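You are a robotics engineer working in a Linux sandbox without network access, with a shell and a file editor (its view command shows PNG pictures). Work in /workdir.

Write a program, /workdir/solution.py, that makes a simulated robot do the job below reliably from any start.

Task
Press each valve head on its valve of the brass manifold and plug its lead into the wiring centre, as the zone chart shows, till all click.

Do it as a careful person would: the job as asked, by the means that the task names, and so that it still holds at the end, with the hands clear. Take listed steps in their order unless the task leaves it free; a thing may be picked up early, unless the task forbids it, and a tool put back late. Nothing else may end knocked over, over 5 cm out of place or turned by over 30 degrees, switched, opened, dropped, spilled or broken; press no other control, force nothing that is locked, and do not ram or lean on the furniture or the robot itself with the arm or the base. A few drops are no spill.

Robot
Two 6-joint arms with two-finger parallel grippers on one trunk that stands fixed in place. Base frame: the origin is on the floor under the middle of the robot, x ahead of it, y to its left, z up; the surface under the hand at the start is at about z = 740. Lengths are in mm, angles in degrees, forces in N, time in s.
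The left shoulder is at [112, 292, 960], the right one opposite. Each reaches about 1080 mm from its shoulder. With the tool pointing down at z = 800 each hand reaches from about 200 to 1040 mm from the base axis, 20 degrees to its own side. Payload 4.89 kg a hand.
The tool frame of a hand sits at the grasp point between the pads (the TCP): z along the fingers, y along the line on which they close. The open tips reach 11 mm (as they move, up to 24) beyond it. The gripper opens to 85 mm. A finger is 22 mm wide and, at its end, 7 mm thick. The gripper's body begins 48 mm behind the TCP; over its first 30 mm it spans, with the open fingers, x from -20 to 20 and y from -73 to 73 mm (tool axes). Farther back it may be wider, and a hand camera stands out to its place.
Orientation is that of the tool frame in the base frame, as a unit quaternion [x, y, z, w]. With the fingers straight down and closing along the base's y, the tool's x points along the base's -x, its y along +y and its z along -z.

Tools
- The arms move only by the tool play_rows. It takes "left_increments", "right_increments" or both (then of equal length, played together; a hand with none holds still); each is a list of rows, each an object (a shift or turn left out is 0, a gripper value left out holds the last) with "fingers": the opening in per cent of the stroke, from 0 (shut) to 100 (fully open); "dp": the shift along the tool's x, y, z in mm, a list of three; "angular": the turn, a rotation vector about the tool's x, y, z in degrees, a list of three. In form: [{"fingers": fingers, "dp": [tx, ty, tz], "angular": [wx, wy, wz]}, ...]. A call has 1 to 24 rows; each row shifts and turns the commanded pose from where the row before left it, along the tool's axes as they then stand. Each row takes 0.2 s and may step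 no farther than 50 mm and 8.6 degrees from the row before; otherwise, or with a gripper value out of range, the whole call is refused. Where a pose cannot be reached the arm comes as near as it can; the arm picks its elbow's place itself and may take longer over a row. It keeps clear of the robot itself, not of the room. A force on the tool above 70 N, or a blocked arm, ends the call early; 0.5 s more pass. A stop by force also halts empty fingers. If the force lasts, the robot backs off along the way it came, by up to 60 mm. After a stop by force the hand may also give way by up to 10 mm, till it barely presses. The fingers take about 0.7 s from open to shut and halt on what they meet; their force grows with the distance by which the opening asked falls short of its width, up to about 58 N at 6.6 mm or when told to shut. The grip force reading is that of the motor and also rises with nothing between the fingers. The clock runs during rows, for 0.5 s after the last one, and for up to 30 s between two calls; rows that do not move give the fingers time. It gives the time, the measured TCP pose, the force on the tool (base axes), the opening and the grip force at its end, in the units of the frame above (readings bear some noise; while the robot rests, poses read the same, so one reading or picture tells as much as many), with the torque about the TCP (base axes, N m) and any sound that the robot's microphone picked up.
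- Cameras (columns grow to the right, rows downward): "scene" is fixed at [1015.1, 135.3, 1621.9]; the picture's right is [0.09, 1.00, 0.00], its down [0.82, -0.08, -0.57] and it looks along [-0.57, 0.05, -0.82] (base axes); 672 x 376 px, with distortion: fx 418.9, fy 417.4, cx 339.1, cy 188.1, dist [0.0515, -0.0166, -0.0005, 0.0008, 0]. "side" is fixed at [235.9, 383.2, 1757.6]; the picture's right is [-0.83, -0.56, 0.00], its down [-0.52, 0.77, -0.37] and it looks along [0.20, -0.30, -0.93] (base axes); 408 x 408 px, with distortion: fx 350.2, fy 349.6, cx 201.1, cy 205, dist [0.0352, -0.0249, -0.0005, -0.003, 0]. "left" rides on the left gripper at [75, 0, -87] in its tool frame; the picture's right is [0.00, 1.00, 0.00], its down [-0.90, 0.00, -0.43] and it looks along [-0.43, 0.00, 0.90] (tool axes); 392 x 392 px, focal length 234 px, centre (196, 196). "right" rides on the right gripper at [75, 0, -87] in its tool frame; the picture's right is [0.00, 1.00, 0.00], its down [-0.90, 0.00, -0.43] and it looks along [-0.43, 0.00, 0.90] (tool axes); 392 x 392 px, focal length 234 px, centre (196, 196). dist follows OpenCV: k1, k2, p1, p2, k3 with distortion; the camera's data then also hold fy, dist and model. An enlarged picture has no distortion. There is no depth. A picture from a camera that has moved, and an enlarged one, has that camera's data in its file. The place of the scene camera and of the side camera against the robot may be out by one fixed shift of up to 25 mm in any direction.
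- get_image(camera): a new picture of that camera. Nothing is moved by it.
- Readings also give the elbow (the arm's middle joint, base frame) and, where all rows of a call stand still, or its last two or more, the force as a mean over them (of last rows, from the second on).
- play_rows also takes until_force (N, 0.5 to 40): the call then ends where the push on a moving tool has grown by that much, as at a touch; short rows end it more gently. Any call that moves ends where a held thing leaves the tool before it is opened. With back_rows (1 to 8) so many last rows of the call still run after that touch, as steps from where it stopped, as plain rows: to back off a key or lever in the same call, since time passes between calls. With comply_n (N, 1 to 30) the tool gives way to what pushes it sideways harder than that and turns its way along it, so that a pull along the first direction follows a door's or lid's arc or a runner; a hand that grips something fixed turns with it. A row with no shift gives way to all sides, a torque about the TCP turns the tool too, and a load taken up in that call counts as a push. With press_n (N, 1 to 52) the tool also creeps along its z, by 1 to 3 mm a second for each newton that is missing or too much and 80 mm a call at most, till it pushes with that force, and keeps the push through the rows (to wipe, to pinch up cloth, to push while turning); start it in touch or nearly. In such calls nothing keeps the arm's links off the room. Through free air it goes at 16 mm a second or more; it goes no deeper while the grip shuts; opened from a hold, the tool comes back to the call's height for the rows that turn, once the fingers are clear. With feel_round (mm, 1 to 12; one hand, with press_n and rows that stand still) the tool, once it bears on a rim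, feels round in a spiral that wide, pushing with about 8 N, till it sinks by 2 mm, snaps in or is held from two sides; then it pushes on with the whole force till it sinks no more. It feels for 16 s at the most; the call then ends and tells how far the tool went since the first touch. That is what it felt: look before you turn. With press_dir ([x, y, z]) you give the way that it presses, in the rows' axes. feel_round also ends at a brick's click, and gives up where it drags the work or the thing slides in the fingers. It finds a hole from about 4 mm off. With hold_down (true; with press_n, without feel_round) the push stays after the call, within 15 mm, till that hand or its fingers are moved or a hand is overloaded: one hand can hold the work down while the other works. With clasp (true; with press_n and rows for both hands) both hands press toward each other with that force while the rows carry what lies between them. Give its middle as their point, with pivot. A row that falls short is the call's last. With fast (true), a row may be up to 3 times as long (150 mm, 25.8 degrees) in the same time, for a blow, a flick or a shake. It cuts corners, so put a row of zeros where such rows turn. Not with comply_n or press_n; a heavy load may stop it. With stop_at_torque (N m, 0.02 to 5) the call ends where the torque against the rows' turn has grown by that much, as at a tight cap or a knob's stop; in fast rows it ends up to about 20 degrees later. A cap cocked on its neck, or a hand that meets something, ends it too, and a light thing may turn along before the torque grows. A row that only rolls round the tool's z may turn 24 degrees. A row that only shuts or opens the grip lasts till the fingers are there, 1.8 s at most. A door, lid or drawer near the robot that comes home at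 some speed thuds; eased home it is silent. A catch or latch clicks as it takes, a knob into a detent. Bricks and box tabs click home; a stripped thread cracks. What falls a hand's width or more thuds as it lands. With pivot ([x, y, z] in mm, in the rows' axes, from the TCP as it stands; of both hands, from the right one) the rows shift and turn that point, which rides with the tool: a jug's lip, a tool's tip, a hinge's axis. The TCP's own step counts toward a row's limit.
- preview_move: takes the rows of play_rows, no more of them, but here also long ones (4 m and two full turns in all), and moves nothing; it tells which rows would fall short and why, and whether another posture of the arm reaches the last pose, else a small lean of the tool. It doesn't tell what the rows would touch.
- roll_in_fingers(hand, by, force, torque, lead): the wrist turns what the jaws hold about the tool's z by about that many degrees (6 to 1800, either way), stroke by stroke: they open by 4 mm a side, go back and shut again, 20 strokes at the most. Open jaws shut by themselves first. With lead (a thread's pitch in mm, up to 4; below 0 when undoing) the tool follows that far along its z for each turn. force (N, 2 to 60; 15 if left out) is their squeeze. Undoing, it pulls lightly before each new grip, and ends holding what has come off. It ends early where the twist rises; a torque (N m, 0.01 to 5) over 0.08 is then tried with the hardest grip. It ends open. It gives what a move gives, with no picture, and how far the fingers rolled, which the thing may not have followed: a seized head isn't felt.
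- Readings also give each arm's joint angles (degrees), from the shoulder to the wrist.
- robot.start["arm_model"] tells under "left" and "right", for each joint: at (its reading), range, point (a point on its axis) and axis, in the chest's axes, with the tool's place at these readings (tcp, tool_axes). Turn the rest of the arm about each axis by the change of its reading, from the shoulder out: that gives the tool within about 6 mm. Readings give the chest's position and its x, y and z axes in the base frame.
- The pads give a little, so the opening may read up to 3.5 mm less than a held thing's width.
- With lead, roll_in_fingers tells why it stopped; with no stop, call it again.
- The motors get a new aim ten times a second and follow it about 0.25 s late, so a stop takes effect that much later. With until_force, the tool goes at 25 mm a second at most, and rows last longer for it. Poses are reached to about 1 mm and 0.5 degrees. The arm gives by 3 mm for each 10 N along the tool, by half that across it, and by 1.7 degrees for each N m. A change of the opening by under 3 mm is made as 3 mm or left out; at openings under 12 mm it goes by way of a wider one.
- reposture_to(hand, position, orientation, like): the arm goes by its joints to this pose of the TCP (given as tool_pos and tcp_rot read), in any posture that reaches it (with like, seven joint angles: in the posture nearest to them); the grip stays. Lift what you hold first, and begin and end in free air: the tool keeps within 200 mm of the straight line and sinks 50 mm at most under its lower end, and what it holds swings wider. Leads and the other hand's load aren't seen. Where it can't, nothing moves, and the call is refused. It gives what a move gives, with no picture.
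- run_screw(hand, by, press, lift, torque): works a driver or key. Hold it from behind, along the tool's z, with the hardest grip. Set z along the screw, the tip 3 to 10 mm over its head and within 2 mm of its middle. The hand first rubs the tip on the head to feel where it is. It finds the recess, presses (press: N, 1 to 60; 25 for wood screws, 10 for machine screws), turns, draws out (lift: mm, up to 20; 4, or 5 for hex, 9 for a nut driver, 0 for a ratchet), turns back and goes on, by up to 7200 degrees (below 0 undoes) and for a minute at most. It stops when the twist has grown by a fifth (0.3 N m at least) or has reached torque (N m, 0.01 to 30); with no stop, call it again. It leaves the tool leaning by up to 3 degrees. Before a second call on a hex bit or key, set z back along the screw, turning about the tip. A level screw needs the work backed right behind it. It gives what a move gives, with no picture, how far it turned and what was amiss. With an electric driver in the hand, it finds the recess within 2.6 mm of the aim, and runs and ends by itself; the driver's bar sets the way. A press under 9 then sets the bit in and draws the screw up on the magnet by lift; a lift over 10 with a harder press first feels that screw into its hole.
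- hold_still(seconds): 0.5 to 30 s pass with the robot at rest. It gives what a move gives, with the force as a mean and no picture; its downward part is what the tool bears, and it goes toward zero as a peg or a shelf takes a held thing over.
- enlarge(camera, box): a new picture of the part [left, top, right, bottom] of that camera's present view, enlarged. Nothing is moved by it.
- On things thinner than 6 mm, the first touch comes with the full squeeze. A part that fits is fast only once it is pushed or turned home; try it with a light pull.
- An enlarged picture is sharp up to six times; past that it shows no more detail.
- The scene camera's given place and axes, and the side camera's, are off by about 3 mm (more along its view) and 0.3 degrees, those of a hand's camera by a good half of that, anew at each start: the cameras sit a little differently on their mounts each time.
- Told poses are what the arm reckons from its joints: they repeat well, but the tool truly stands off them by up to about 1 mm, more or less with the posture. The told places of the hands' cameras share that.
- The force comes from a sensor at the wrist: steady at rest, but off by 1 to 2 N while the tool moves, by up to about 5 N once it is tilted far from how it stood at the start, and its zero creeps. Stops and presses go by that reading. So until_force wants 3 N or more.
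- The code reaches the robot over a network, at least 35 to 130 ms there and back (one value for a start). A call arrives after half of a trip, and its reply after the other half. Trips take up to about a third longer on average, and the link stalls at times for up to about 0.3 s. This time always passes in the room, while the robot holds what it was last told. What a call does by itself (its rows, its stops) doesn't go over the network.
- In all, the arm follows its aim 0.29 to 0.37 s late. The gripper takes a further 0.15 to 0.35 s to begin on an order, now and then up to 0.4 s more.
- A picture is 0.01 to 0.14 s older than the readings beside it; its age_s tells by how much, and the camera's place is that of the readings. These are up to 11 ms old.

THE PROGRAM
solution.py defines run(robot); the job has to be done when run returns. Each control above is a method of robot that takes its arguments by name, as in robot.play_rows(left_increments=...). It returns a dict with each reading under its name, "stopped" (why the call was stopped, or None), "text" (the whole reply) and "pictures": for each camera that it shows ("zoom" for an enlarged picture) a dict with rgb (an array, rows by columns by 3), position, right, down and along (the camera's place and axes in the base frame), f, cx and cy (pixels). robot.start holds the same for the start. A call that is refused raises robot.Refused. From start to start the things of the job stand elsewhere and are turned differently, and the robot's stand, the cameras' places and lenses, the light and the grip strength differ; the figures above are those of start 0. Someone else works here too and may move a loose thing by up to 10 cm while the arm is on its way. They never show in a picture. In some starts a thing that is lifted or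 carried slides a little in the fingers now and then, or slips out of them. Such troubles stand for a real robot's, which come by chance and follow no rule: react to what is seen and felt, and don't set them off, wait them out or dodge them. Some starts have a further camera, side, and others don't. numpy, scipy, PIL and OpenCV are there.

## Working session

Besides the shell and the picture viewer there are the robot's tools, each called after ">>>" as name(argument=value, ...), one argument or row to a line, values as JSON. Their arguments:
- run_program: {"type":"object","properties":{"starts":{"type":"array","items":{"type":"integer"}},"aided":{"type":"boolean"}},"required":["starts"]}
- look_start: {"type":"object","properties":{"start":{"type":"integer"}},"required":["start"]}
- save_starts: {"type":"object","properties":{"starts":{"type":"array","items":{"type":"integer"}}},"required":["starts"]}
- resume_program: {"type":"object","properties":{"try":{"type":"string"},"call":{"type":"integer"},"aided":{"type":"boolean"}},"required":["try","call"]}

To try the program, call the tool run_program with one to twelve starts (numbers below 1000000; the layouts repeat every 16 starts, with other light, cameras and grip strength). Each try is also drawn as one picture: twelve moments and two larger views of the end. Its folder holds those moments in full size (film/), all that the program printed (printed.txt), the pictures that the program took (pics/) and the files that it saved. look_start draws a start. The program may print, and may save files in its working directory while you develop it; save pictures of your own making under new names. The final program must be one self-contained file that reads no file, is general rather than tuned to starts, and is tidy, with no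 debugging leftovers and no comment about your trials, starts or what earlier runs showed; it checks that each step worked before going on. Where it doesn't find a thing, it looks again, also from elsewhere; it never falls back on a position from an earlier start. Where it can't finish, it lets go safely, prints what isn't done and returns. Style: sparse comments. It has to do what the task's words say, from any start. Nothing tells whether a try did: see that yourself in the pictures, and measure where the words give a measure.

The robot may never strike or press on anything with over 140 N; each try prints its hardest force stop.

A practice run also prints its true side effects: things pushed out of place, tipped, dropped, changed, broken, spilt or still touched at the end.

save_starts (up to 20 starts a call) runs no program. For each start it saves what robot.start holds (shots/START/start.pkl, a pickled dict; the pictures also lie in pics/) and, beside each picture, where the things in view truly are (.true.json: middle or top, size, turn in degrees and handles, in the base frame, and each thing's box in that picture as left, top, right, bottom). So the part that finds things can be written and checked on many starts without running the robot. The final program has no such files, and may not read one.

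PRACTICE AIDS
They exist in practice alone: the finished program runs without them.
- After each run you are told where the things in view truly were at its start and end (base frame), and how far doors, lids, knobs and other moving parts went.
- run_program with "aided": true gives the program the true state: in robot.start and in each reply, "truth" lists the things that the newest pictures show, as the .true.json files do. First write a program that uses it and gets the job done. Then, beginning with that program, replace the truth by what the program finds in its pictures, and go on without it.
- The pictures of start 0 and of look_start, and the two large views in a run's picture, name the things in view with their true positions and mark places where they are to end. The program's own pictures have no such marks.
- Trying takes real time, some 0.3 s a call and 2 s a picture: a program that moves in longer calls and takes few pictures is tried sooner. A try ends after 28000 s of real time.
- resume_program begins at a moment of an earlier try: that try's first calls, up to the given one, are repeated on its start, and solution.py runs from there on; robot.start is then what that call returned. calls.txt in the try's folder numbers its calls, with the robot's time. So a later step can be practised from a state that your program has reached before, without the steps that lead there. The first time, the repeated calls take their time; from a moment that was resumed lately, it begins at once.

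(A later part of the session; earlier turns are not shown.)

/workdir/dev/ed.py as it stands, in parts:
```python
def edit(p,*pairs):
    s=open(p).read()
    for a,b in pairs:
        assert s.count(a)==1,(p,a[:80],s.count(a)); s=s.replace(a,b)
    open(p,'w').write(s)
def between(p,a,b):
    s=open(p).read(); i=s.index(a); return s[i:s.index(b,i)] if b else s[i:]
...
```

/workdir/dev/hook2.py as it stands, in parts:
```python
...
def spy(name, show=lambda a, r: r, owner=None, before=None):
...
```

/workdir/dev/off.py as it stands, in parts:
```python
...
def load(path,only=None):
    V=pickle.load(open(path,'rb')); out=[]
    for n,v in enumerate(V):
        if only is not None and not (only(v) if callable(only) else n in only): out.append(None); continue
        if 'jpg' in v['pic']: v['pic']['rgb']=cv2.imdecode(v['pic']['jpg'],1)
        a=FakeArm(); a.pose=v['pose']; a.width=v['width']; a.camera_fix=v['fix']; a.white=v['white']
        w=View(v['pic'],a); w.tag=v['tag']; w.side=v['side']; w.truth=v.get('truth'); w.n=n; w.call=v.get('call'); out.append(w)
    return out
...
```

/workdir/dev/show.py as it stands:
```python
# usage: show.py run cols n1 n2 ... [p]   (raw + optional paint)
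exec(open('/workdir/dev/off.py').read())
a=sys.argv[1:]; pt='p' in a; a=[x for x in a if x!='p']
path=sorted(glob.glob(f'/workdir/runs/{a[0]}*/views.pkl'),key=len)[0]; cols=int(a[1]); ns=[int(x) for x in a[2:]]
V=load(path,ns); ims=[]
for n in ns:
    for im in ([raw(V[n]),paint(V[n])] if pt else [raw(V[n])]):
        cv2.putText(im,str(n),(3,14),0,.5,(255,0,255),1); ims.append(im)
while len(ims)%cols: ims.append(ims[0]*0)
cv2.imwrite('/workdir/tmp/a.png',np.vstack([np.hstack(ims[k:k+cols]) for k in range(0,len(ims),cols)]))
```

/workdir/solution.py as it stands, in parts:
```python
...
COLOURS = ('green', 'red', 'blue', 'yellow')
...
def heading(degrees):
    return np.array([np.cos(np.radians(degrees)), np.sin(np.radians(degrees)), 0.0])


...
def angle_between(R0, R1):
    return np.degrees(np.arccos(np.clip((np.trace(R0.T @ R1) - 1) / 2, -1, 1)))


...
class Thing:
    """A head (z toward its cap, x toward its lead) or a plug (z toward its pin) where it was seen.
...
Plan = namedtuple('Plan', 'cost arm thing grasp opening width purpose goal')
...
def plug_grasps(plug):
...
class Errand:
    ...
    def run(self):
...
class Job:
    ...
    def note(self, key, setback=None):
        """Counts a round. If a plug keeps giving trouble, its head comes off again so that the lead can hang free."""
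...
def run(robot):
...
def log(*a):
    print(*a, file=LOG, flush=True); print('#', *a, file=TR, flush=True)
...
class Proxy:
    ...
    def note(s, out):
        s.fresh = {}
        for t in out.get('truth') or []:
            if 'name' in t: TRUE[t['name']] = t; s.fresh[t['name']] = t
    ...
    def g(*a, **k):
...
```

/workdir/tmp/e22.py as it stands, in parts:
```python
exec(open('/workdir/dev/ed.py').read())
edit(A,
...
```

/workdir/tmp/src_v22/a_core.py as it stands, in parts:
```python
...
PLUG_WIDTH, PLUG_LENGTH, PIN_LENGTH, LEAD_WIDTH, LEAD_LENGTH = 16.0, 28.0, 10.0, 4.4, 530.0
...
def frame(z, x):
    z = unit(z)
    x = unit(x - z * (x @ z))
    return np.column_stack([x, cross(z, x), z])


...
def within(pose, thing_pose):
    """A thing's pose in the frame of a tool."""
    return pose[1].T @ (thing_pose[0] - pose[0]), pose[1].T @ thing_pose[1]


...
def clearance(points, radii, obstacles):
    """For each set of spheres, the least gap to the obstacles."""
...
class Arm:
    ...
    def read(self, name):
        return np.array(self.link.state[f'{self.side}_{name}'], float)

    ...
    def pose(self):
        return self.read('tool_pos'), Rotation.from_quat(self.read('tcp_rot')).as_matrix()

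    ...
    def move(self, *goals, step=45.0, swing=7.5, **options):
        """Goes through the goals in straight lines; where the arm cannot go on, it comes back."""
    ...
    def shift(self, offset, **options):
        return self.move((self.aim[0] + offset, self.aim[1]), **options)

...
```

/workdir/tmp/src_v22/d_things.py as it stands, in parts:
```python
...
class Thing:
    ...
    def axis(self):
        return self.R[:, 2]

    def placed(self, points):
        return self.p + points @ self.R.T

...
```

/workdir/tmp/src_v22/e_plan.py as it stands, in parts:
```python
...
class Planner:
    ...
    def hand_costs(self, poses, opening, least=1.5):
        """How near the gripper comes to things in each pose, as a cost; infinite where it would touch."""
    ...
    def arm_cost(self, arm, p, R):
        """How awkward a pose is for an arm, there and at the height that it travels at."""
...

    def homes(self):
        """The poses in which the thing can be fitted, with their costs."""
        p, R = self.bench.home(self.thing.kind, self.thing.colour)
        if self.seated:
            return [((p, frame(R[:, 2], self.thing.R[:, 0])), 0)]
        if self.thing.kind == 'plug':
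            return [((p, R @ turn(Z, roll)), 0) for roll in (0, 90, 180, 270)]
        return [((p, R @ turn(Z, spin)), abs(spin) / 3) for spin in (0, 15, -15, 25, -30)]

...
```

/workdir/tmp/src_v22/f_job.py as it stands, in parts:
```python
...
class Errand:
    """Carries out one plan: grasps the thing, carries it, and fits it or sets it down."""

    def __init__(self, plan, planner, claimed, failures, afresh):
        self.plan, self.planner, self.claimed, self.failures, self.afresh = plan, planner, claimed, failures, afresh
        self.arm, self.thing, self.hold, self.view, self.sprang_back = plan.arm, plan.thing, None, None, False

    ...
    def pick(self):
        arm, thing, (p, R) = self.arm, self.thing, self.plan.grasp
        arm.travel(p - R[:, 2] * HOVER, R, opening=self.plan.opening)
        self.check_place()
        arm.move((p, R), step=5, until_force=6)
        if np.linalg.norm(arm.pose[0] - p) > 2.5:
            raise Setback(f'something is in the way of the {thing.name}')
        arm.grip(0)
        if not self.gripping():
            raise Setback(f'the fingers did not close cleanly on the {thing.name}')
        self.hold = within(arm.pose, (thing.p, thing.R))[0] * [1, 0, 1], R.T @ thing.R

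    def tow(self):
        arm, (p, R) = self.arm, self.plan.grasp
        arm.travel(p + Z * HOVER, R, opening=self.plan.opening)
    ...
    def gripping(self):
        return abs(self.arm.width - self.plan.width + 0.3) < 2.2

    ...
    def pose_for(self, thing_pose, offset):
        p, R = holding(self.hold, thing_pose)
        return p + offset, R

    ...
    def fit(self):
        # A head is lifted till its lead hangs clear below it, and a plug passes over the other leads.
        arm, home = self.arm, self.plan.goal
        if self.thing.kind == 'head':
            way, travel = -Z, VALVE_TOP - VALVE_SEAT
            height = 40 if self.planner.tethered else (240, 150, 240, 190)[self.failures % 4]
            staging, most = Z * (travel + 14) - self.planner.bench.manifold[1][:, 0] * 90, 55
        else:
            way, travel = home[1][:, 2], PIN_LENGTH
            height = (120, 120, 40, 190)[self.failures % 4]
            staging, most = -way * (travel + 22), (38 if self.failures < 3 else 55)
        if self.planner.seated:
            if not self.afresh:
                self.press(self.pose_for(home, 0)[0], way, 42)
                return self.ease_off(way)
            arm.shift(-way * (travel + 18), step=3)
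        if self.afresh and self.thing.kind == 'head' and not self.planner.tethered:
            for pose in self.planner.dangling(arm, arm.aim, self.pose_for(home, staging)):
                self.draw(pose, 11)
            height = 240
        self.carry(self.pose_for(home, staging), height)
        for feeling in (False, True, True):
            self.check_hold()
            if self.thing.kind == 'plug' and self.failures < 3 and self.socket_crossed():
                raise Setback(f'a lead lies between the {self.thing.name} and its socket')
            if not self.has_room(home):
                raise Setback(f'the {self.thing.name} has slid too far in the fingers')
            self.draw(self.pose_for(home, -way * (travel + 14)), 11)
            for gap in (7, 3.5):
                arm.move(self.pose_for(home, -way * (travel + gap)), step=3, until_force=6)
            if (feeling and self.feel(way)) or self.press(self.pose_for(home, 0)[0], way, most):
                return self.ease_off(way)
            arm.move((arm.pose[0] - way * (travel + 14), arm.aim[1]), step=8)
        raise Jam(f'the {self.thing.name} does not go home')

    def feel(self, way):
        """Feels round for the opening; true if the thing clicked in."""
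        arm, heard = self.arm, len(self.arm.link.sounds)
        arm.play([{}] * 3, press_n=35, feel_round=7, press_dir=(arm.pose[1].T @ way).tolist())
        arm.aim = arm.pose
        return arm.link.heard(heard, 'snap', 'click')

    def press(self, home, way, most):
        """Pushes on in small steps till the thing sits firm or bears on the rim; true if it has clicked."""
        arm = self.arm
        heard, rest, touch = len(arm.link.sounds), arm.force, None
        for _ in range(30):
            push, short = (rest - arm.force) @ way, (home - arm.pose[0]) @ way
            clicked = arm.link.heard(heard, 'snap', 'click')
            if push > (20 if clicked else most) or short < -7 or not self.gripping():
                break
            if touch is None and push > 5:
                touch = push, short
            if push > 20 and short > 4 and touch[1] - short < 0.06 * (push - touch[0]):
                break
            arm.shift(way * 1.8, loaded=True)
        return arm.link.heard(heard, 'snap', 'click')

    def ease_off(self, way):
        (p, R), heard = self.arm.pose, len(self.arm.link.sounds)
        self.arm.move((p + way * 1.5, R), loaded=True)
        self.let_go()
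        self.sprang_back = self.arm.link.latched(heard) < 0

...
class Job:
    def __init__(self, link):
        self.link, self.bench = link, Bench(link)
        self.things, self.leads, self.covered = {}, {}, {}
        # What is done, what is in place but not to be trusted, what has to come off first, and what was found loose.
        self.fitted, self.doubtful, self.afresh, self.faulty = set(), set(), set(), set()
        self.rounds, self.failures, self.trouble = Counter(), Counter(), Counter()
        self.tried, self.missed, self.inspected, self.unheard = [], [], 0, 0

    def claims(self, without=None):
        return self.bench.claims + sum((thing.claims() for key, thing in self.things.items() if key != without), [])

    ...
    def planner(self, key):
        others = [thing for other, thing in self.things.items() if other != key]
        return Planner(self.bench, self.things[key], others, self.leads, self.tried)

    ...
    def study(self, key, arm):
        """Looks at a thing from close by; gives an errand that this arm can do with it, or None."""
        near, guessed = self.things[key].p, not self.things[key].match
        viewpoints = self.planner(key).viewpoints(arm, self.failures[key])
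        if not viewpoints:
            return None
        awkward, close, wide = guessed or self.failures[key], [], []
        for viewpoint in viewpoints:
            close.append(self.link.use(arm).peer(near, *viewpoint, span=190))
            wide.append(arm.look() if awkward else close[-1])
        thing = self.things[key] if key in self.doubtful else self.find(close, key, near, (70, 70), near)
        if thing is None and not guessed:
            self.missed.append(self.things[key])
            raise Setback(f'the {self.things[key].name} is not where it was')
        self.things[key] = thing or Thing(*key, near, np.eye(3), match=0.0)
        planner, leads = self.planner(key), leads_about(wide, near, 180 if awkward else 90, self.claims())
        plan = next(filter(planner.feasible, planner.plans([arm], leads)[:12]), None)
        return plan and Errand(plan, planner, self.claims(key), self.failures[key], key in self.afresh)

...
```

```bash
cd /workdir && cat dev/ed.py dev/resume.py mk.sh && cat > tmp/ed23.py <<'EOF'
exec(open('/workdir/dev/ed.py').read())
edit(E,('''    def homes(self):
''','''    def retreat(self, plan, leads):
        """Poses that draw a grasped plug back from under the leads that pass over its nose."""
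        plug, (p, R) = self.thing, plan.grasp
        if plan.width != PLUG_WIDTH or self.seated or R[:, 2] @ plug.axis < -0.1 or abs(plug.axis[2]) > 0.7:
            return []
        points, axes = np.vstack(list(leads.values())), frame(Z, plug.axis)
        ahead, aside, above = ((points - plug.p) @ axes).T
        before_fingers = (points - p) @ R[:, 0] * np.sign(R[:, 0] @ plug.axis) > -4
        over = before_fingers & (ahead < 30) & (abs(aside) < 14) & (above > 0)
        if over.sum() < 20:
            return []

        def free(offset):
            sleeve = plug.placed(-Z * (PLUG_LENGTH / 2 + 6)) + offset
            return (clearance(sleeve[None, None], 7, self.obstacles)[0] > 0
                    and np.isfinite(self.hand_costs([(p + offset, R)], PLUG_WIDTH)[0] + self.arm_cost(plan.arm, p + offset, R)))

        distances = np.arange(8, min(42 - np.percentile(ahead[over], 10), 65), 8)
        return [(p + offset, R) for offset in itertools.takewhile(free, Z * 5 - np.outer(distances, axes[:, 0]))]

    def homes(self):
'''))
edit(F,('''    def __init__(self, plan, planner, claimed, failures, afresh):
        self.plan, self.planner, self.claimed, self.failures, self.afresh = plan, planner, claimed, failures, afresh
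''','''    def __init__(self, plan, planner, leads, claimed, failures, afresh):
        self.plan, self.planner, self.leads, self.claimed = plan, planner, leads, claimed
        self.failures, self.afresh = failures, afresh
'''),
('''        self.hold = within(arm.pose, (thing.p, thing.R))[0] * [1, 0, 1], R.T @ thing.R
''','''        self.hold = within(arm.pose, (thing.p, thing.R))[0] * [1, 0, 1], R.T @ thing.R
        if retreat := self.planner.retreat(self.plan, self.leads):
            arm.move(*retreat, until_force=8)
'''),
('Errand(plan, planner, self.claims(key),','Errand(plan, planner, leads, self.claims(key),'),
('''            staging, most = Z * (travel + 14) - self.planner.bench.manifold[1][:, 0] * 90, 55
''','''            staging, most, leap = Z * (travel + 14) - self.planner.bench.manifold[1][:, 0] * 90, 55, -np.inf
'''),
('''            staging, most = -way * (travel + 22), (38 if self.failures < 3 else 55)
''','''            staging, most = -way * (travel + 22), (38 if self.failures < 3 else 55)
            # A plug that clicks without a leap forward has a lead caught between it and the box.
            leap = 2.2 if self.failures < 5 else -np.inf
'''),
('''            if (feeling and self.feel(way)) or self.press(self.pose_for(home, 0)[0], way, most):
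                return self.ease_off(way)
            arm.move((arm.pose[0] - way * (travel + 14), arm.aim[1]), step=8)
''','''            end = self.pose_for(home, 0)[0]
            if (feeling and self.feel(way)) or self.press(end, way, most, leap):
                return self.ease_off(way)
            entered = self.thing.kind == 'plug' and (end - arm.pose[0]) @ way < 4
            arm.move((arm.pose[0] - way * (travel + 18), arm.aim[1]), step=3)
            if entered:
                break
'''))
between(F,'    def press(self','    def ease_off','''    def press(self, home, way, most, leap=-np.inf):
        """Pushes on in small steps till the thing sits firm or bears on the rim; true if it clicked and went on by leap."""
        arm = self.arm
        heard, rest, touch = len(arm.link.sounds), arm.force, None
        before_click, since_click = [], 0
        for _ in range(30):
            push, short = (rest - arm.force) @ way, (home - arm.pose[0]) @ way
            if arm.link.heard(heard, 'snap', 'click'):
                since_click += 1
            else:
                before_click = [*before_click[-1:], short]
            leapt = since_click > 0 and before_click[0] - short > leap
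            if push > (20 if leapt or since_click > 1 else most + 10 * since_click) or short < -7 or not self.gripping():
                break
            if touch is None and push > 5:
                touch = push, short
            if push > 20 and short > 4 and not since_click and touch[1] - short < 0.06 * (push - touch[0]):
                break
            arm.shift(way * 1.8, loaded=True)
        return leapt

''')
EOF
cp -r src tmp/src_v22b; python3 tmp/ed23.py; sed -n '/def fit/,/def ease_off/p' src/f_job.py
```

```text
def edit(p,*pairs):
    s=open(p).read()
    for a,b in pairs:
        assert s.count(a)==1,(p,a[:80],s.count(a)); s=s.replace(a,b)
    open(p,'w').write(s)
def between(p,a,b):
    s=open(p).read(); i=s.index(a); return s[i:s.index(b,i)] if b else s[i:]
A,B,C,D,E,F=('/workdir/src/'+n+'.py' for n in('a_core','b_vision','c_fixtures','d_things','e_plan','f_job')); H='/workdir/dev/hook2.py'
# usage: resume.py RUN "gh rh bh yh rp ..." [extra python]  -> solution.py with the bench of that run and those things fitted
import sys,re,pickle,subprocess,numpy as np
d='/workdir/runs/'+sys.argv[1]
fix=([eval(l[4:]) for l in open(d+'/log.txt') if l.startswith('FIX')] or [None])[0]
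l=[l for l in open(d+'/log.txt') if l.startswith('__init__')][0]
n=[float(x) for x in re.findall(r'-?\d+\.?\d*(?:e-?\d+)?',l.split(' ',3)[3].replace('float64',''))]
cy=n[12] if l.count('float64')>3 else np.degrees(np.arctan2(0,1))
subprocess.run('/workdir/mk.sh')
open('/workdir/solution.py','a').write(f'''
def _bench(s, link):
    s.link = link; n = {n}
    s.manifold, s.box, s.chart, s.edge = (np.array(n[0:3]), turn(Z, n[10])), (np.array(n[3:6]), turn(Z, n[11])), (np.array(n[6:9]), turn(Z, {cy}) @ CHART_TILT), n[9]
    s.valves = dict(zip(COLOURS, s.manifold[0] + VALVES @ s.manifold[1].T)); s.sockets = dict(zip(COLOURS, (s.box[0] + SOCKETS @ s.box[1].T)[[2, 0, 3, 1]]))
    for arm, fx in zip(link.arms, (s.manifold, s.box)):
        if {fix}: arm.camera_fix, arm.white = map(np.array, ({fix} or dict())[arm.side])
        else:
            arm.white = white_point([link.use(arm).peer(s.box[0] + Y * 100, 100, 400), arm.peer(s.chart[0], 430, 290, lean=45)]); s.tune(arm, fx[0])
    s.lay_out(); log('__init__ @0 v0', n)
Bench.__init__ = _bench
_ji = Job.__init__
def _job(s, link):
    _ji(s, link)
    for w in {sys.argv[2]!r}.split():
        key = dict(h='head', p='plug')[w[1]], [c for c in COLOURS if c[0] == w[0]][0]
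        s.fitted.add(key); s.things[key] = Thing(*key, *s.bench.home(*key))
    s.unheard = len(s.fitted)
    {sys.argv[3] if len(sys.argv)>3 else 'pass'}
Job.__init__ = _job
''')
#!/bin/bash
cd /workdir; if [ "$1" = final ]; then cat src/*.py > solution.py; else cat src/*.py dev/hook2.py > solution.py; fi; python3 -m py_compile solution.py && echo built $(wc -l < solution.py)
    def fit(self):
        # A head is lifted till its lead hangs clear below it, and a plug passes over the other leads.
        arm, home = self.arm, self.plan.goal
        if self.thing.kind == 'head':
            way, travel = -Z, VALVE_TOP - VALVE_SEAT
            height = 40 if self.planner.tethered else (240, 150, 240, 190)[self.failures % 4]
            staging, most, leap = Z * (travel + 14) - self.planner.bench.manifold[1][:, 0] * 90, 55, -np.inf
        else:
            way, travel = home[1][:, 2], PIN_LENGTH
            height = (120, 120, 40, 190)[self.failures % 4]
            staging, most = -way * (travel + 22), (38 if self.failures < 3 else 55)
            # A plug that clicks without a leap forward has a lead caught between it and the box.
            leap = 2.2 if self.failures < 5 else -np.inf
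        if self.planner.seated:
            if not self.afresh:
                self.press(self.pose_for(home, 0)[0], way, 42)
                return self.ease_off(way)
            arm.shift(-way * (travel + 18), step=3)
        if self.afresh and self.thing.kind == 'head' and not self.planner.tethered:
            for pose in self.planner.dangling(arm, arm.aim, self.pose_for(home, staging)):
                self.draw(pose, 11)
            height = 240
        self.carry(self.pose_for(home, staging), height)
        for feeling in (False, True, True):
            self.check_hold()
            if self.thing.kind == 'plug' and self.failures < 3 and self.socket_crossed():
                raise Setback(f'a lead lies between the {self.thing.name} and its socket')
            if not self.has_room(home):
                raise Setback(f'the {self.thing.name} has slid too far in the fingers')
            self.draw(self.pose_for(home, -way * (travel + 14)), 11)
            for gap in (7, 3.5):
                arm.move(self.pose_for(home, -way * (travel + gap)), step=3, until_force=6)
            end = self.pose_for(home, 0)[0]
            if (feeling and self.feel(way)) or self.press(end, way, most, leap):
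                return self.ease_off(way)
            entered = self.thing.kind == 'plug' and (end - arm.pose[0]) @ way < 4
            arm.move((arm.pose[0] - way * (travel + 18), arm.aim[1]), step=3)
            if entered:
                break
        raise Jam(f'the {self.thing.name} does not go home')

    def feel(self, way):
        """Feels round for the opening; true if the thing clicked in."""
        arm, heard = self.arm, len(self.arm.link.sounds)
        arm.play([{}] * 3, press_n=35, feel_round=7, press_dir=(arm.pose[1].T @ way).tolist())
        arm.aim = arm.pose
        return arm.link.heard(heard, 'snap', 'click')

    def press(self, home, way, most):
        """Pushes on in small steps till the thing sits firm or bears on the rim; true if it has clicked."""
        arm = self.arm
        heard, rest, touch = len(arm.link.sounds), arm.force, None
        for _ in range(30):
            push, short = (rest - arm.force) @ way, (home - arm.pose[0]) @ way
            clicked = arm.link.heard(heard, 'snap', 'click')
            if push > (20 if clicked else most) or short < -7 or not self.gripping():
                break
            if touch is None and push > 5:
                touch = push, short
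            if push > 20 and short > 4 and touch[1] - short < 0.06 * (push - touch[0]):
                break
            arm.shift(way * 1.8, loaded=True)
        return arm.link.heard(heard, 'snap', 'click')

    def ease_off(self, way):Traceback (most recent call last):
  File "/workdir/tmp/ed23.py", line 56, in <module>
    between(F,'    def press(self','    def ease_off','''    def press(self, home, way, most, leap=-np.inf):
    ~~~~~~~^^^^^^^^^^^^^^^^^^^^^^^^^^^^^^^^^^^^^^^^^^^^^^^^^^^^^^^^^^^^^^^^^^^^^^^^^^^^^^^^^^^^^^^^^^^^^^^^^
            """Pushes on in small steps till the thing sits firm or bears on the rim; true if it clicked and went on by leap."""
            ^^^^^^^^^^^^^^^^^^^^^^^^^^^^^^^^^^^^^^^^^^^^^^^^^^^^^^^^^^^^^^^^^^^^^^^^^^^^^^^^^^^^^^^^^^^^^^^^^^^^^^^^^^^^^^^^^^^^
    ...<18 lines>...
    
    
    ''')
    ^^^^
TypeError: between() takes 3 positional arguments but 4 were given
```

```bash
cd /workdir && cat > tmp/ed23b.py <<'EOF'
exec(open('/workdir/dev/ed.py').read())
edit(F,(between(F,'    def press(self','    def ease_off'),'''    def press(self, home, way, most, leap=-np.inf):
        """Pushes on in small steps till the thing sits firm or bears on the rim; true if it clicked and went on by leap."""
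        arm = self.arm
        heard, rest, touch = len(arm.link.sounds), arm.force, None
        before_click, since_click = [], 0
        for _ in range(30):
            push, short = (rest - arm.force) @ way, (home - arm.pose[0]) @ way
            if arm.link.heard(heard, 'snap', 'click'):
                since_click += 1
            else:
                before_click = [*before_click[-1:], short]
            leapt = since_click > 0 and before_click[0] - short > leap
            if push > (20 if leapt or since_click > 1 else most + 10 * since_click) or short < -7 or not self.gripping():
                break
            if touch is None and push > 5:
                touch = push, short
            if push > 20 and short > 4 and not since_click and touch[1] - short < 0.06 * (push - touch[0]):
                break
            arm.shift(way * 1.8, loaded=True)
        return leapt

'''))
open(H,'a').write("spy('retreat', lambda a, r: '%d mm' % (8 * len(r)) if r else None, Planner)\n")
EOF
python3 tmp/ed23b.py; grep -n "survey @" runs/030_start85/log.txt | tail -3 | cut -c1-100; grep -n "survey @" runs/030_start86/log.txt | cut -c1-60; grep "plug\|survey" runs/023_start59/log.txt | head -20 | cut -c1-120; python3 dev/resume.py 030_start85 "gh rh bh yh rp yp bp" "Planner.retreat = (lambda f: lambda s, *a: f(s, *a) if len(s.tried) else [])(Planner.retreat)"; head -3 runs/030_start85/calls.txt | cut -c1-150; sed -n 752,757p runs/030_start85/calls.txt | cut -c1-120
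```

```text
76:survey @604 v118 gp [538  41 748] t90; bp [506 -71 748] t90 m0.59 
86:survey @667 v136 gp [538  41 748] t90; bp [ 455 -235  748] t90 
97:survey @755 v156 gp [536  41 748] t90 
2:survey @97 v30 gh [344  12 761] t90; rh [424 -24 761] t90;
15:survey @167 v44 gh [485 252 769] t11; rh [424 -24 761] t9
31:survey @278 v63 gh [484 229 772] t13; rh [426 -24 761] t9
47:survey @386 v82 gh [484 230 771] t12; bh [364 -88 761] t9
59:survey @467 v96 gh [484 229 772] t12; gp [456  79 748] t9
67:survey @527 v108 gp [456  80 748] t90 m0.55; rp [486 160 
78:survey @607 v122 gp [456  80 748] t90 m0.55; bp [409   9 
85:survey @662 v131 gp [456  80 748] t90 m0.53; bp [409   9 
94:survey @726 v141 gp [456  80 748] t90 m0.53 
102:survey @794 v154 rp [ 584 -174  785] t89 
survey @98 v30 gh [372   2 761] t90; rh [ 573 -149  761] t90; bh [406 -83 761] t90; yh [489  -6 761] t90; gp [414  80 74
survey @178 v44 gh [372   0 761] t90; rh [ 573 -149  761] t90; bh [406 -83 761] t90; gp [414  80 748] t90; rp [ 510 -182
survey @212 v51 gh [372  -1 761] t90; rh [ 511 -108  761] t90; bh [406 -82 761] t90; gp [414  80 748] t90; rp [360 135 7
survey @314 v70 gh [372   0 761] t90; bh [406 -82 761] t90; gp [414  80 748] t90 m0.37; bp [ 356 -100  748] t90; yp [501
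survey @391 v84 gh [372  -1 761] t90; gp [414  80 748] t90 m0.38; bp [ 338 -102  748] t90; yp [501  61 749] t94 (2.5s)
survey @469 v98 gp [413  80 748] t90 m0.43; bp [ 338 -101  748] t90; yp [502  62 747] t103; rp [290 105 748] t0 m0.00 (2
======== @469 v98 plug yellow
find @479 v101 yellow plug [502.5  61.1 748. ] tilt 90 ax -102 ex 0 m 0.89  
SETBACK @496 v103 a lead lies between the yellow plug and its socket
survey @509 v107 gp [396 -28 751] t79; rp [ 357 -125  748] t90 m0.41; bp [ 338 -101  748] t90; yp [511  66 748] t90 
======== @509 v107 plug red
find @518 v110 red plug [ 357.3 -126.   748. ] tilt 90 ax 153 ex 0 m 0.90  
SETBACK @536 v112 a lead lies between the red plug and its socket
survey @551 v116 gp [ 409 -125  748] t90; rp [ 385 -116  748] t90; bp [329 -92 748] t90; yp [505  58 748] t90 
======== @551 v116 plug red
find @565 v122 red plug [ 385.6 -116.2  748. ] tilt 90 ax 120 ex 0 m 0.86  
survey @590 v126 gp [317 243 750] t65; rp [297 217 750] t83; bp [377 108 748] t90 m0.57; yp [505  57 748] t90 
======== @590 v126 plug red
find @602 v132 red plug [300.6 216.9 751.2] tilt 89 ax -173 ex -82 m 0.88  
find @630 v140 red plug [ 421.  -139.1  748. ] tilt 90 ax -58 ex 0 m 0.85  
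built 2100
1 2.7 s play_rows
2 4.2 s play_rows
3 5.2 s play_rows
752 1536.9 s get_image
753 1539.5 s play_rows
754 1541.2 s play_rows
755 1541.3 s get_image
756 1544.6 s play_rows
757 1545.9 s play_rows
```

>>> resume_program(
  try="030_start85",
  call=755,
)

```text
start 85: the program ran to its end; ended at 1693 s after 72 calls; force stops 0; side effects: none; picture: runs/031_start85/film.png
truly, at the start (base frame, mm): green valve lead middle [395.0, 187.0, 748.0]; green valve head middle [418.0, 14.0, 761.0], turned -163.0 degrees; green zone plug middle [429.0, 94.0, 748.0], turned -176.0 degrees; red valve lead middle [435.0, -158.0, 745.0]; red valve head middle [503.0, -51.0, 761.0], turned 96.0 degrees; red zone plug middle [523.0, -128.0, 748.0], turned 20.0 degrees; blue valve lead middle [361.0, -231.0, 744.0]; blue valve head middle [328.0, -55.0, 761.0], turned -119.0 degrees; blue zone plug middle [425.0, -72.0, 748.0], turned -19.0 degrees; yellow valve lead middle [441.0, 221.0, 745.0]; yellow valve head middle [316.0, 67.0, 761.0], turned 75.0 degrees; yellow zone plug middle [519.0, 56.0, 748.0], turned 160.0 degrees; zone chart middle [835.0, -35.0, 876.0], turned -84.0 degrees
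truly, at the end (base frame, mm): green valve lead middle [549.0, -8.0, 798.0]; green valve head middle [625.0, 243.0, 856.0], turned -58.0 degrees; green zone plug middle [586.0, -225.0, 784.0], turned -90.0 degrees; red valve lead middle [483.0, 21.0, 763.0]; red valve head middle [625.0, 181.0, 856.0], turned -76.0 degrees; red zone plug middle [586.0, -125.0, 784.0], turned -90.0 degrees; blue valve lead middle [492.0, -91.0, 777.0]; blue valve head middle [625.0, 119.0, 856.0], turned -58.0 degrees; blue zone plug middle [585.0, -275.0, 784.0], turned -89.0 degrees; yellow valve lead middle [521.0, -127.0, 781.0]; yellow valve head middle [625.0, 57.0, 856.0], turned -87.0 degrees; yellow zone plug middle [585.0, -175.0, 783.0], turned -91.0 degrees
All heads and plugs have clicked home.
```

```bash
cd /workdir && cut -c1-200 runs/031_start85/log.txt | head -30; python3 dev/show.py 031_start85 4 5 7 8 9
```

```text
__init__ @0 v0 [623.6, 150.5, 740.0, 599.4, -199.4, 740.0, 839.5, -30.7, 879.0, 287.2000000000006, 0.1, 0.14, 5.24, 9.3]
survey @14 v4 gp [536  41 748] t90 
======== @14 v4 plug green
find @23 v7 green plug [536.5  40.8 748. ] tilt 90 ax -22 ex 0 m 0.85  
run @24 v7 [518.4  48.2 768. ] left fit cost 118 open 34 tilt 42->42 goal [ 585.5 -224.4  784.4]
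sight_hold @34 v9 d [-0.1 -0.  -0.4] ang -3.2 c 0.57 w 16.0 | nominal  | seen  
   heard @46 snap [-13.1   2.2   2.3]
press @50 v9 True off [ 0.  -0.4  0.4] F [-26.4   6.8   4.4] 
inspect @71 v13 fitted 8 
calls 72 views 13
FIX {'right': ([-0.11544011352590361, -1.1146550827023916, -3.695238298841396, -0.06377657868453981, -0.10205956145073562, -0.14400808115529154], [1.026792049407959, 1.0140085220336914, 0.958359956741
```

View /workdir/tmp/a.png

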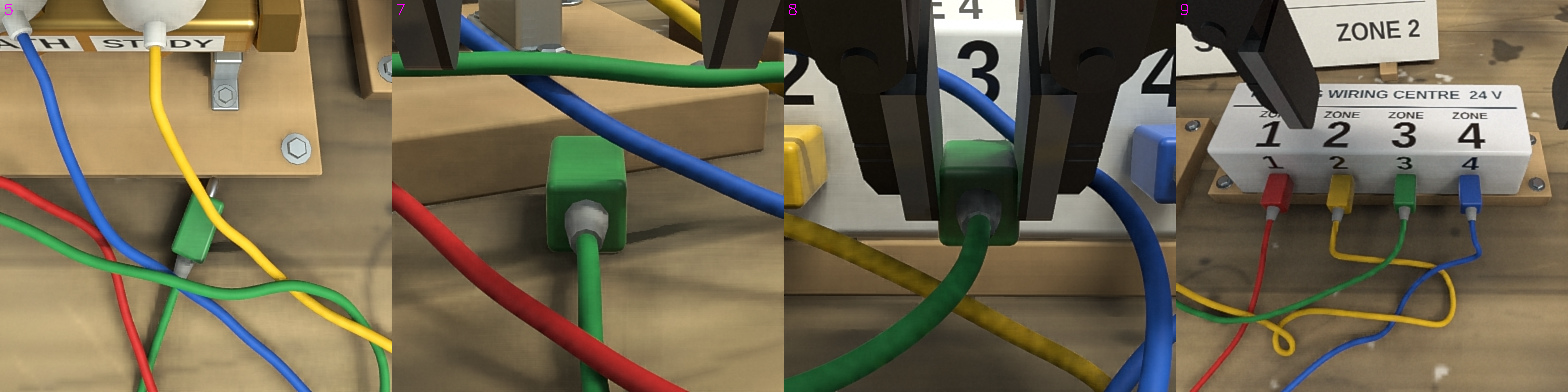

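```bash
cd /workdir && grep -n "^77[5-9] " runs/030_start85/trace.txt | cut -c1-120; python3 dev/resume.py 030_start85 "gh rh bh yh rp yp bp" && cat >> solution.py <<'EOF'
_w = Job.work
def _work(s):
    key = ('plug', 'green'); arm = s.link.left
    thing = s.things[key] = Thing(*key, np.array([536.5, 40.7, 748.]), frame(heading(-22), Z))
    s.leads = {c: np.zeros((0, 3)) for c in COLOURS}
    planner = s.planner(key)
    grasp = min((g for g in plug_grasps(thing) if g[1][2, 2] < -0.45 and (g[1][:, 0] @ thing.axis) < 0), key=lambda g: np.linalg.norm(g[0] - [518.5, 48, 768]))
    home = s.bench.home(*key)
    plan = Plan(0, arm, thing, grasp[:2], 34, 16., 'fit', home)
    e = Errand(plan, planner, {}, s.claims(key), 0, False)
    e.hold = within(grasp[:2], (thing.p, thing.R))
    log('hold', e.pose_for(home, -X * 32)[0], arm.pose[0], angle_between(e.pose_for(home, 0)[1], arm.pose[1]))
    e.pick = lambda: None
    carry = e.carry
    def once(*a): e.carry = carry
    e.carry = once
    try: e.run()
    except Setback as x: log('SETBACK', x); s.note(key, x)
    _w(s)
Job.work = _work
EOF
```

```text
694:775 1592 move l 5 {'until_force': 11} [ 533.5 -224.2  804.4] F [-1.1  0.9  3.1] w 16.0  
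695:776 1593 sight_hold l 1  [ 533.5 -224.2  804.4] F [-1.3  0.6  3. ] w 16.0  
697:778 1594 move l 1 {'until_force': 11} [ 541.6 -224.6  804.8] F [-1.4  1.3  2.7] w 16.0  
698:779 1595 move l 3 {'until_force': 6} [ 549.1 -224.2  804. ] F [-1.6  0.9  2.8] w 16.0  
built 2100
```

>>> resume_program(
  try="030_start85",
  call=776,
)

```text
start 85: the program ran to its end; ended at 2114 s after 235 calls; force stops 0; side effects: none; picture: runs/032_start85/film.png
truly, at the start (base frame, mm): green valve lead middle [395.0, 187.0, 748.0]; green valve head middle [418.0, 14.0, 761.0], turned -163.0 degrees; green zone plug middle [429.0, 94.0, 748.0], turned -176.0 degrees; red valve lead middle [435.0, -158.0, 745.0]; red valve head middle [503.0, -51.0, 761.0], turned 96.0 degrees; red zone plug middle [523.0, -128.0, 748.0], turned 20.0 degrees; blue valve lead middle [361.0, -231.0, 744.0]; blue valve head middle [328.0, -55.0, 761.0], turned -119.0 degrees; blue zone plug middle [425.0, -72.0, 748.0], turned -19.0 degrees; yellow valve lead middle [441.0, 221.0, 745.0]; yellow valve head middle [316.0, 67.0, 761.0], turned 75.0 degrees; yellow zone plug middle [519.0, 56.0, 748.0], turned 160.0 degrees; zone chart middle [835.0, -35.0, 876.0], turned -84.0 degrees
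truly, at the end (base frame, mm): green valve lead middle [566.0, -32.0, 806.0]; green valve head middle [625.0, 243.0, 856.0], turned -58.0 degrees; green zone plug middle [585.0, -225.0, 785.0], turned -90.0 degrees; red valve lead middle [482.0, 20.0, 764.0]; red valve head middle [625.0, 181.0, 856.0], turned -76.0 degrees; red zone plug middle [586.0, -125.0, 784.0], turned -90.0 degrees; blue valve lead middle [562.0, -128.0, 796.0]; blue valve head middle [625.0, 119.0, 856.0], turned -58.0 degrees; blue zone plug middle [585.0, -275.0, 784.0], turned -90.0 degrees; yellow valve lead middle [563.0, -146.0, 790.0]; yellow valve head middle [625.0, 57.0, 856.0], turned -87.0 degrees; yellow zone plug middle [585.0, -175.0, 783.0], turned -89.0 degrees
Trying again: the green plug does not go home
Trying again: a lead lies between the green plug and its socket
Trying again: a lead lies between the green plug and its socket
All heads and plugs have clicked home.
```

```bash
cd /workdir && cut -c1-200 runs/032_start85/log.txt | head -50; sed -n 1,40p runs/032_start85/trace.txt | cut -c1-120 | tail -22; python3 - <<'EOF'
import pickle
V=pickle.load(open('/workdir/runs/032_start85/views.pkl','rb'))
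print([(n,v['tag'].split('/')[1]) for n,v in enumerate(V) if 'sight_hold' in v['tag'] or 'check_place' in v['tag'] or 'inspect' in v['tag']])
EOF
```

```text
__init__ @0 v0 [623.6, 150.5, 740.0, 599.4, -199.4, 740.0, 839.5, -30.7, 879.0, 287.2000000000006, 0.1, 0.14, 5.24, 9.3]
hold [ 534.  -224.5  804.4] [ 533.5 -223.9  804.8] 0.23983864539086266
run @0 v0 [518.4  48.  768. ] left fit cost 0 open 34 tilt 42->42 goal [ 585.5 -224.4  784.4]
sight_hold @2 v1 d [-0.   0.  -0.2] ang -2.0 c 0.55 w 16.0 | nominal  | seen  
   heard @17 snap [-29.3   6.8   6. ]
press @18 v1 False off [-2.4 -0.2  0.4] F [-32.9   8.4   6.1] 
   heard @19 pop [-1.4  0.9  2.4]
   stop @23 row 8 (left hand): touch [-1.2 -0.2  3.8]
SETBACK the green plug does not go home
inspect @41 v5 fitted 7 
survey @55 v9 gp [534  -2 748] t90 
======== @55 v9 plug green
find @68 v15 green plug [532.1  -1.6 749.8] tilt 96 ax -81 ex -34 m 0.79  
run @69 v15 [523.3  -5.8 777.2] left lay cost 104 open 46 tilt 20->0 goal [487.2 -54.5 748. ]
sight_hold @80 v17 d [ 0.  -0.2  0.1] ang 0.0 c 0.74 w 28.1 | nominal  | seen  
   stop @82 row 12 (left hand): touch [-0.9 -0.2  1.2]
find @98 v23 green plug [488.1 -56.3 749. ] tilt 95 ax -7 ex 30 m 0.84  
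run @99 v23 [484.1 -54.1 773.1] left fit cost 19 open 34 tilt 8->12 goal [ 585.5 -224.4  784.4]
sight_hold @109 v25 d [-0.3 -0.  -0.4] ang -1.2 c 0.66 w 16.0 | nominal  | seen  
socket_crossed @109 v25 YES 
   stop @113 row 8 (left hand): touch [-1.   0.2  1.7]
SETBACK @117 v25 a lead lies between the green plug and its socket
survey @131 v29 gp [491 -60 748] t90 
======== @131 v29 plug green
find @143 v35 green plug [491.2 -59.9 749.4] tilt 94 ax -15 ex 43 m 0.81  
run @144 v35 [478.9 -53.5 774.4] right fit cost 54 open 34 tilt 26->30 goal [ 585.5 -224.4  784.4]
sight_hold @154 v37 d [-0.1 -0.  -0.3] ang -4.1 c 0.61 w 16.4 | nominal  | seen  
socket_crossed @154 v37 YES 
   stop @158 row 8 (right hand): touch [-0.5  3.2  1.8]
SETBACK @162 v37 a lead lies between the green plug and its socket
survey @175 v41 gp [492 -60 748] t90 m0.59 
======== @175 v41 plug green
find @187 v47 green plug [490.1 -59.5 748. ] tilt 90 ax -18 ex 0 m 0.80  
run @188 v47 [471.5 -53.6 768. ] left fit cost 88 open 34 tilt 42->42 goal [ 585.5 -224.4  784.4]
way @194 v48 z 960 for 190 
sight_hold @199 v49 d [0.3 0.  1.1] ang 4.0 c 0.56 w 16.0 | nominal  | seen  
   heard @212 snap [-19.2   2.7   3.2]
press @214 v49 True off [-0.9 -0.2 -0. ] F [-25.7   4.9   3.8] 
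inspect @234 v53 fitted 8 
calls 235 views 53
FIX {'left': ([0.14620891238869121, -1.4161923712533298, 5.654860966537037, -0.09606457322646048, -0.1326029056147179, 0.11529336573942349], [1.0200388431549072, 1.021505355834961, 0.9581127762794495]
16 1608 move l 1  [ 563.1 -224.5  804.6] F [-25.9   7.3   5.7] w 16.0  
17 1609 move l 1  [ 563.5 -224.5  804.7] F [-29.3   6.8   6. ] w 16.0  snap
#    heard @17 snap [-29.3   6.8   6. ]
18 1610 move l 1  [ 563.6 -224.7  804.8] F [-32.9   8.4   6.1] w 16.0  
# press @18 v1 False off [-2.4 -0.2  0.4] F [-32.9   8.4   6.1] 
19 1613 move l 14  [ 535.7 -224.6  804.8] F [-1.4  0.9  2.4] w 16.0  pop
#    heard @19 pop [-1.4  0.9  2.4]
20 1616 move l 3 {'until_force': 11} [ 535.  -225.1  859.8] F [-1.1  1.   2.1] w 16.0  
21 1628 move l 14 {'until_force': 11} [518.6  47.7 860.1] F [-1.9 -0.6  2.2] w 16.0  
22 1631 move l 4 {'until_force': 11} [517.9  47.7 797.9] F [-1.3 -0.2  2.6] w 16.0  
23 1633 move l 8 {'until_force': 5} [517.8  47.8 768.1] F [-1.2 -0.2  3.8] w 16.0 stopped in row 8 (left hand): the forc
#    stop @23 row 8 (left hand): touch [-1.2 -0.2  3.8]
24 1635 g l 1  [517.8  47.8 768. ] F [-1.1 -0.3  2.8] w 31.6  
25 1638 move l 3 {'until_force': 7} [480.3  62.9 812.5] F [-1.7 -0.3  2.6] w 31.6  
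26 1644 move l 7 {'until_force': 7} [480.5  63.3 934.8] F [-1.9 -0.4  2.4] w 31.6  
27 1645 g l 1  [480.6  63.3 934.8] F [-1.7  0.   2.3] w 85.0  
# SETBACK the green plug does not go home
28 1671 move l 14 {'until_force': 14} [ 370.   660.4 1079.1] F [-0.7 -0.6  0.8] w 85.0  
29 1674 move r 11  [ 531.5 -240.7  938.8] F [-0.2  1.9 -0.8] w 85.0  
30 1675 inspect r 1  [ 531.4 -240.8  938.8] F [-0.3  1.9 -0.8] w 85.0  
32 1676 move r 3  [ 531.6 -140.8  938.7] F [ 0.9  1.4 -0.6] w 85.0  
33 1677 inspect r 1  [ 531.6 -141.1  938.6] F [ 0.7  1.4 -0.5] w 85.0  
[(0, 'sight_hold'), (1, 'inspect'), (2, 'inspect'), (3, 'inspect'), (4, 'inspect'), (15, 'check_place'), (16, 'sight_hold'), (23, 'check_place'), (24, 'sight_hold'), (35, 'check_place'), (36, 'sight_hold'), (47, 'check_place'), (48, 'sight_hold'), (49, 'inspect'), (50, 'inspect'), (51, 'inspect'), (52, 'inspect')]
```

```bash
cd /workdir && python3 dev/show.py 032_start85 4 11 19 23 24 31 36 48 49
```

```text
(no output)
```

View /workdir/tmp/a.png

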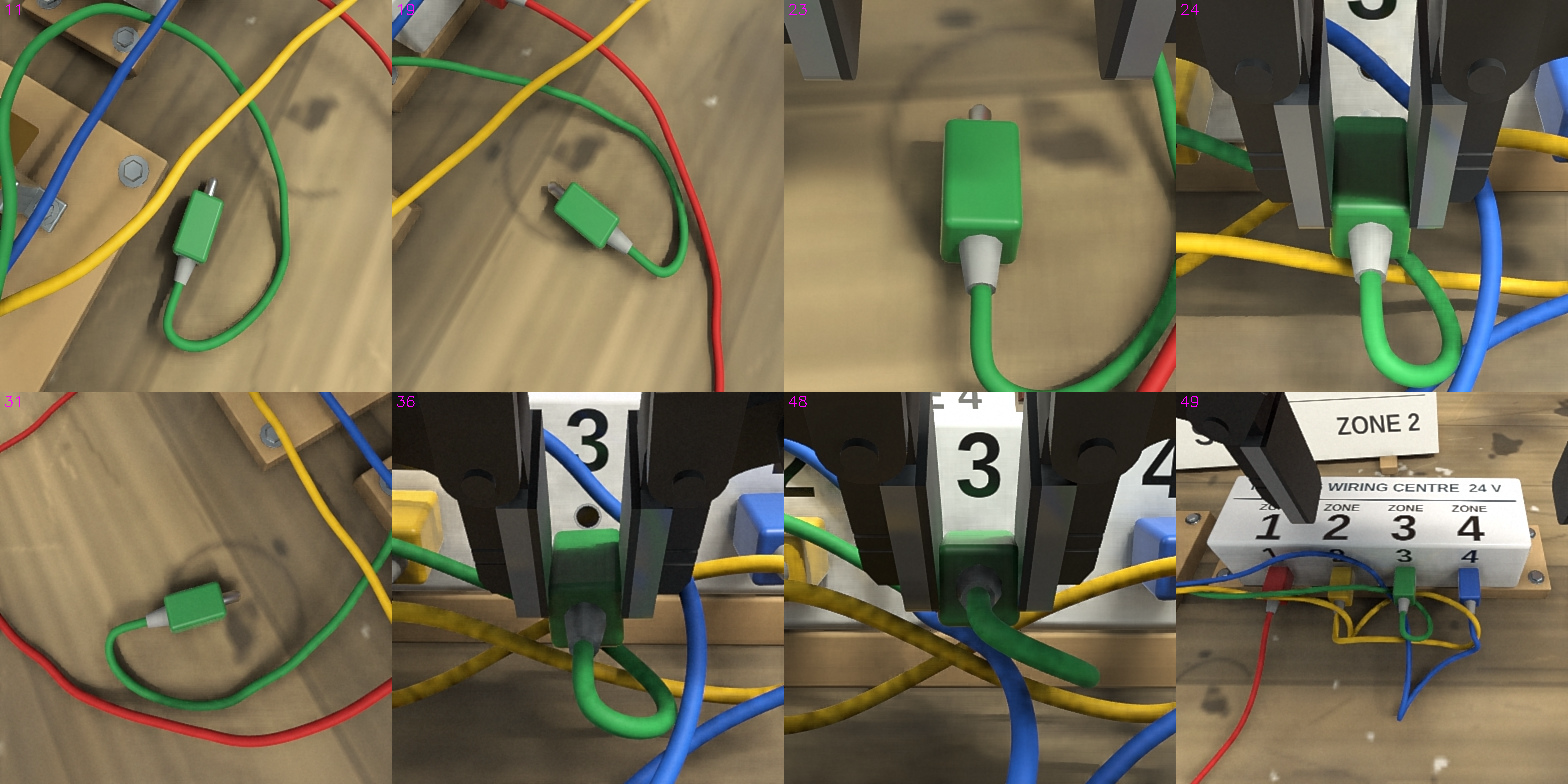

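```bash
cd /workdir && cp -r src tmp/src_v23 && ./mk.sh
```

```text
built 2100
```

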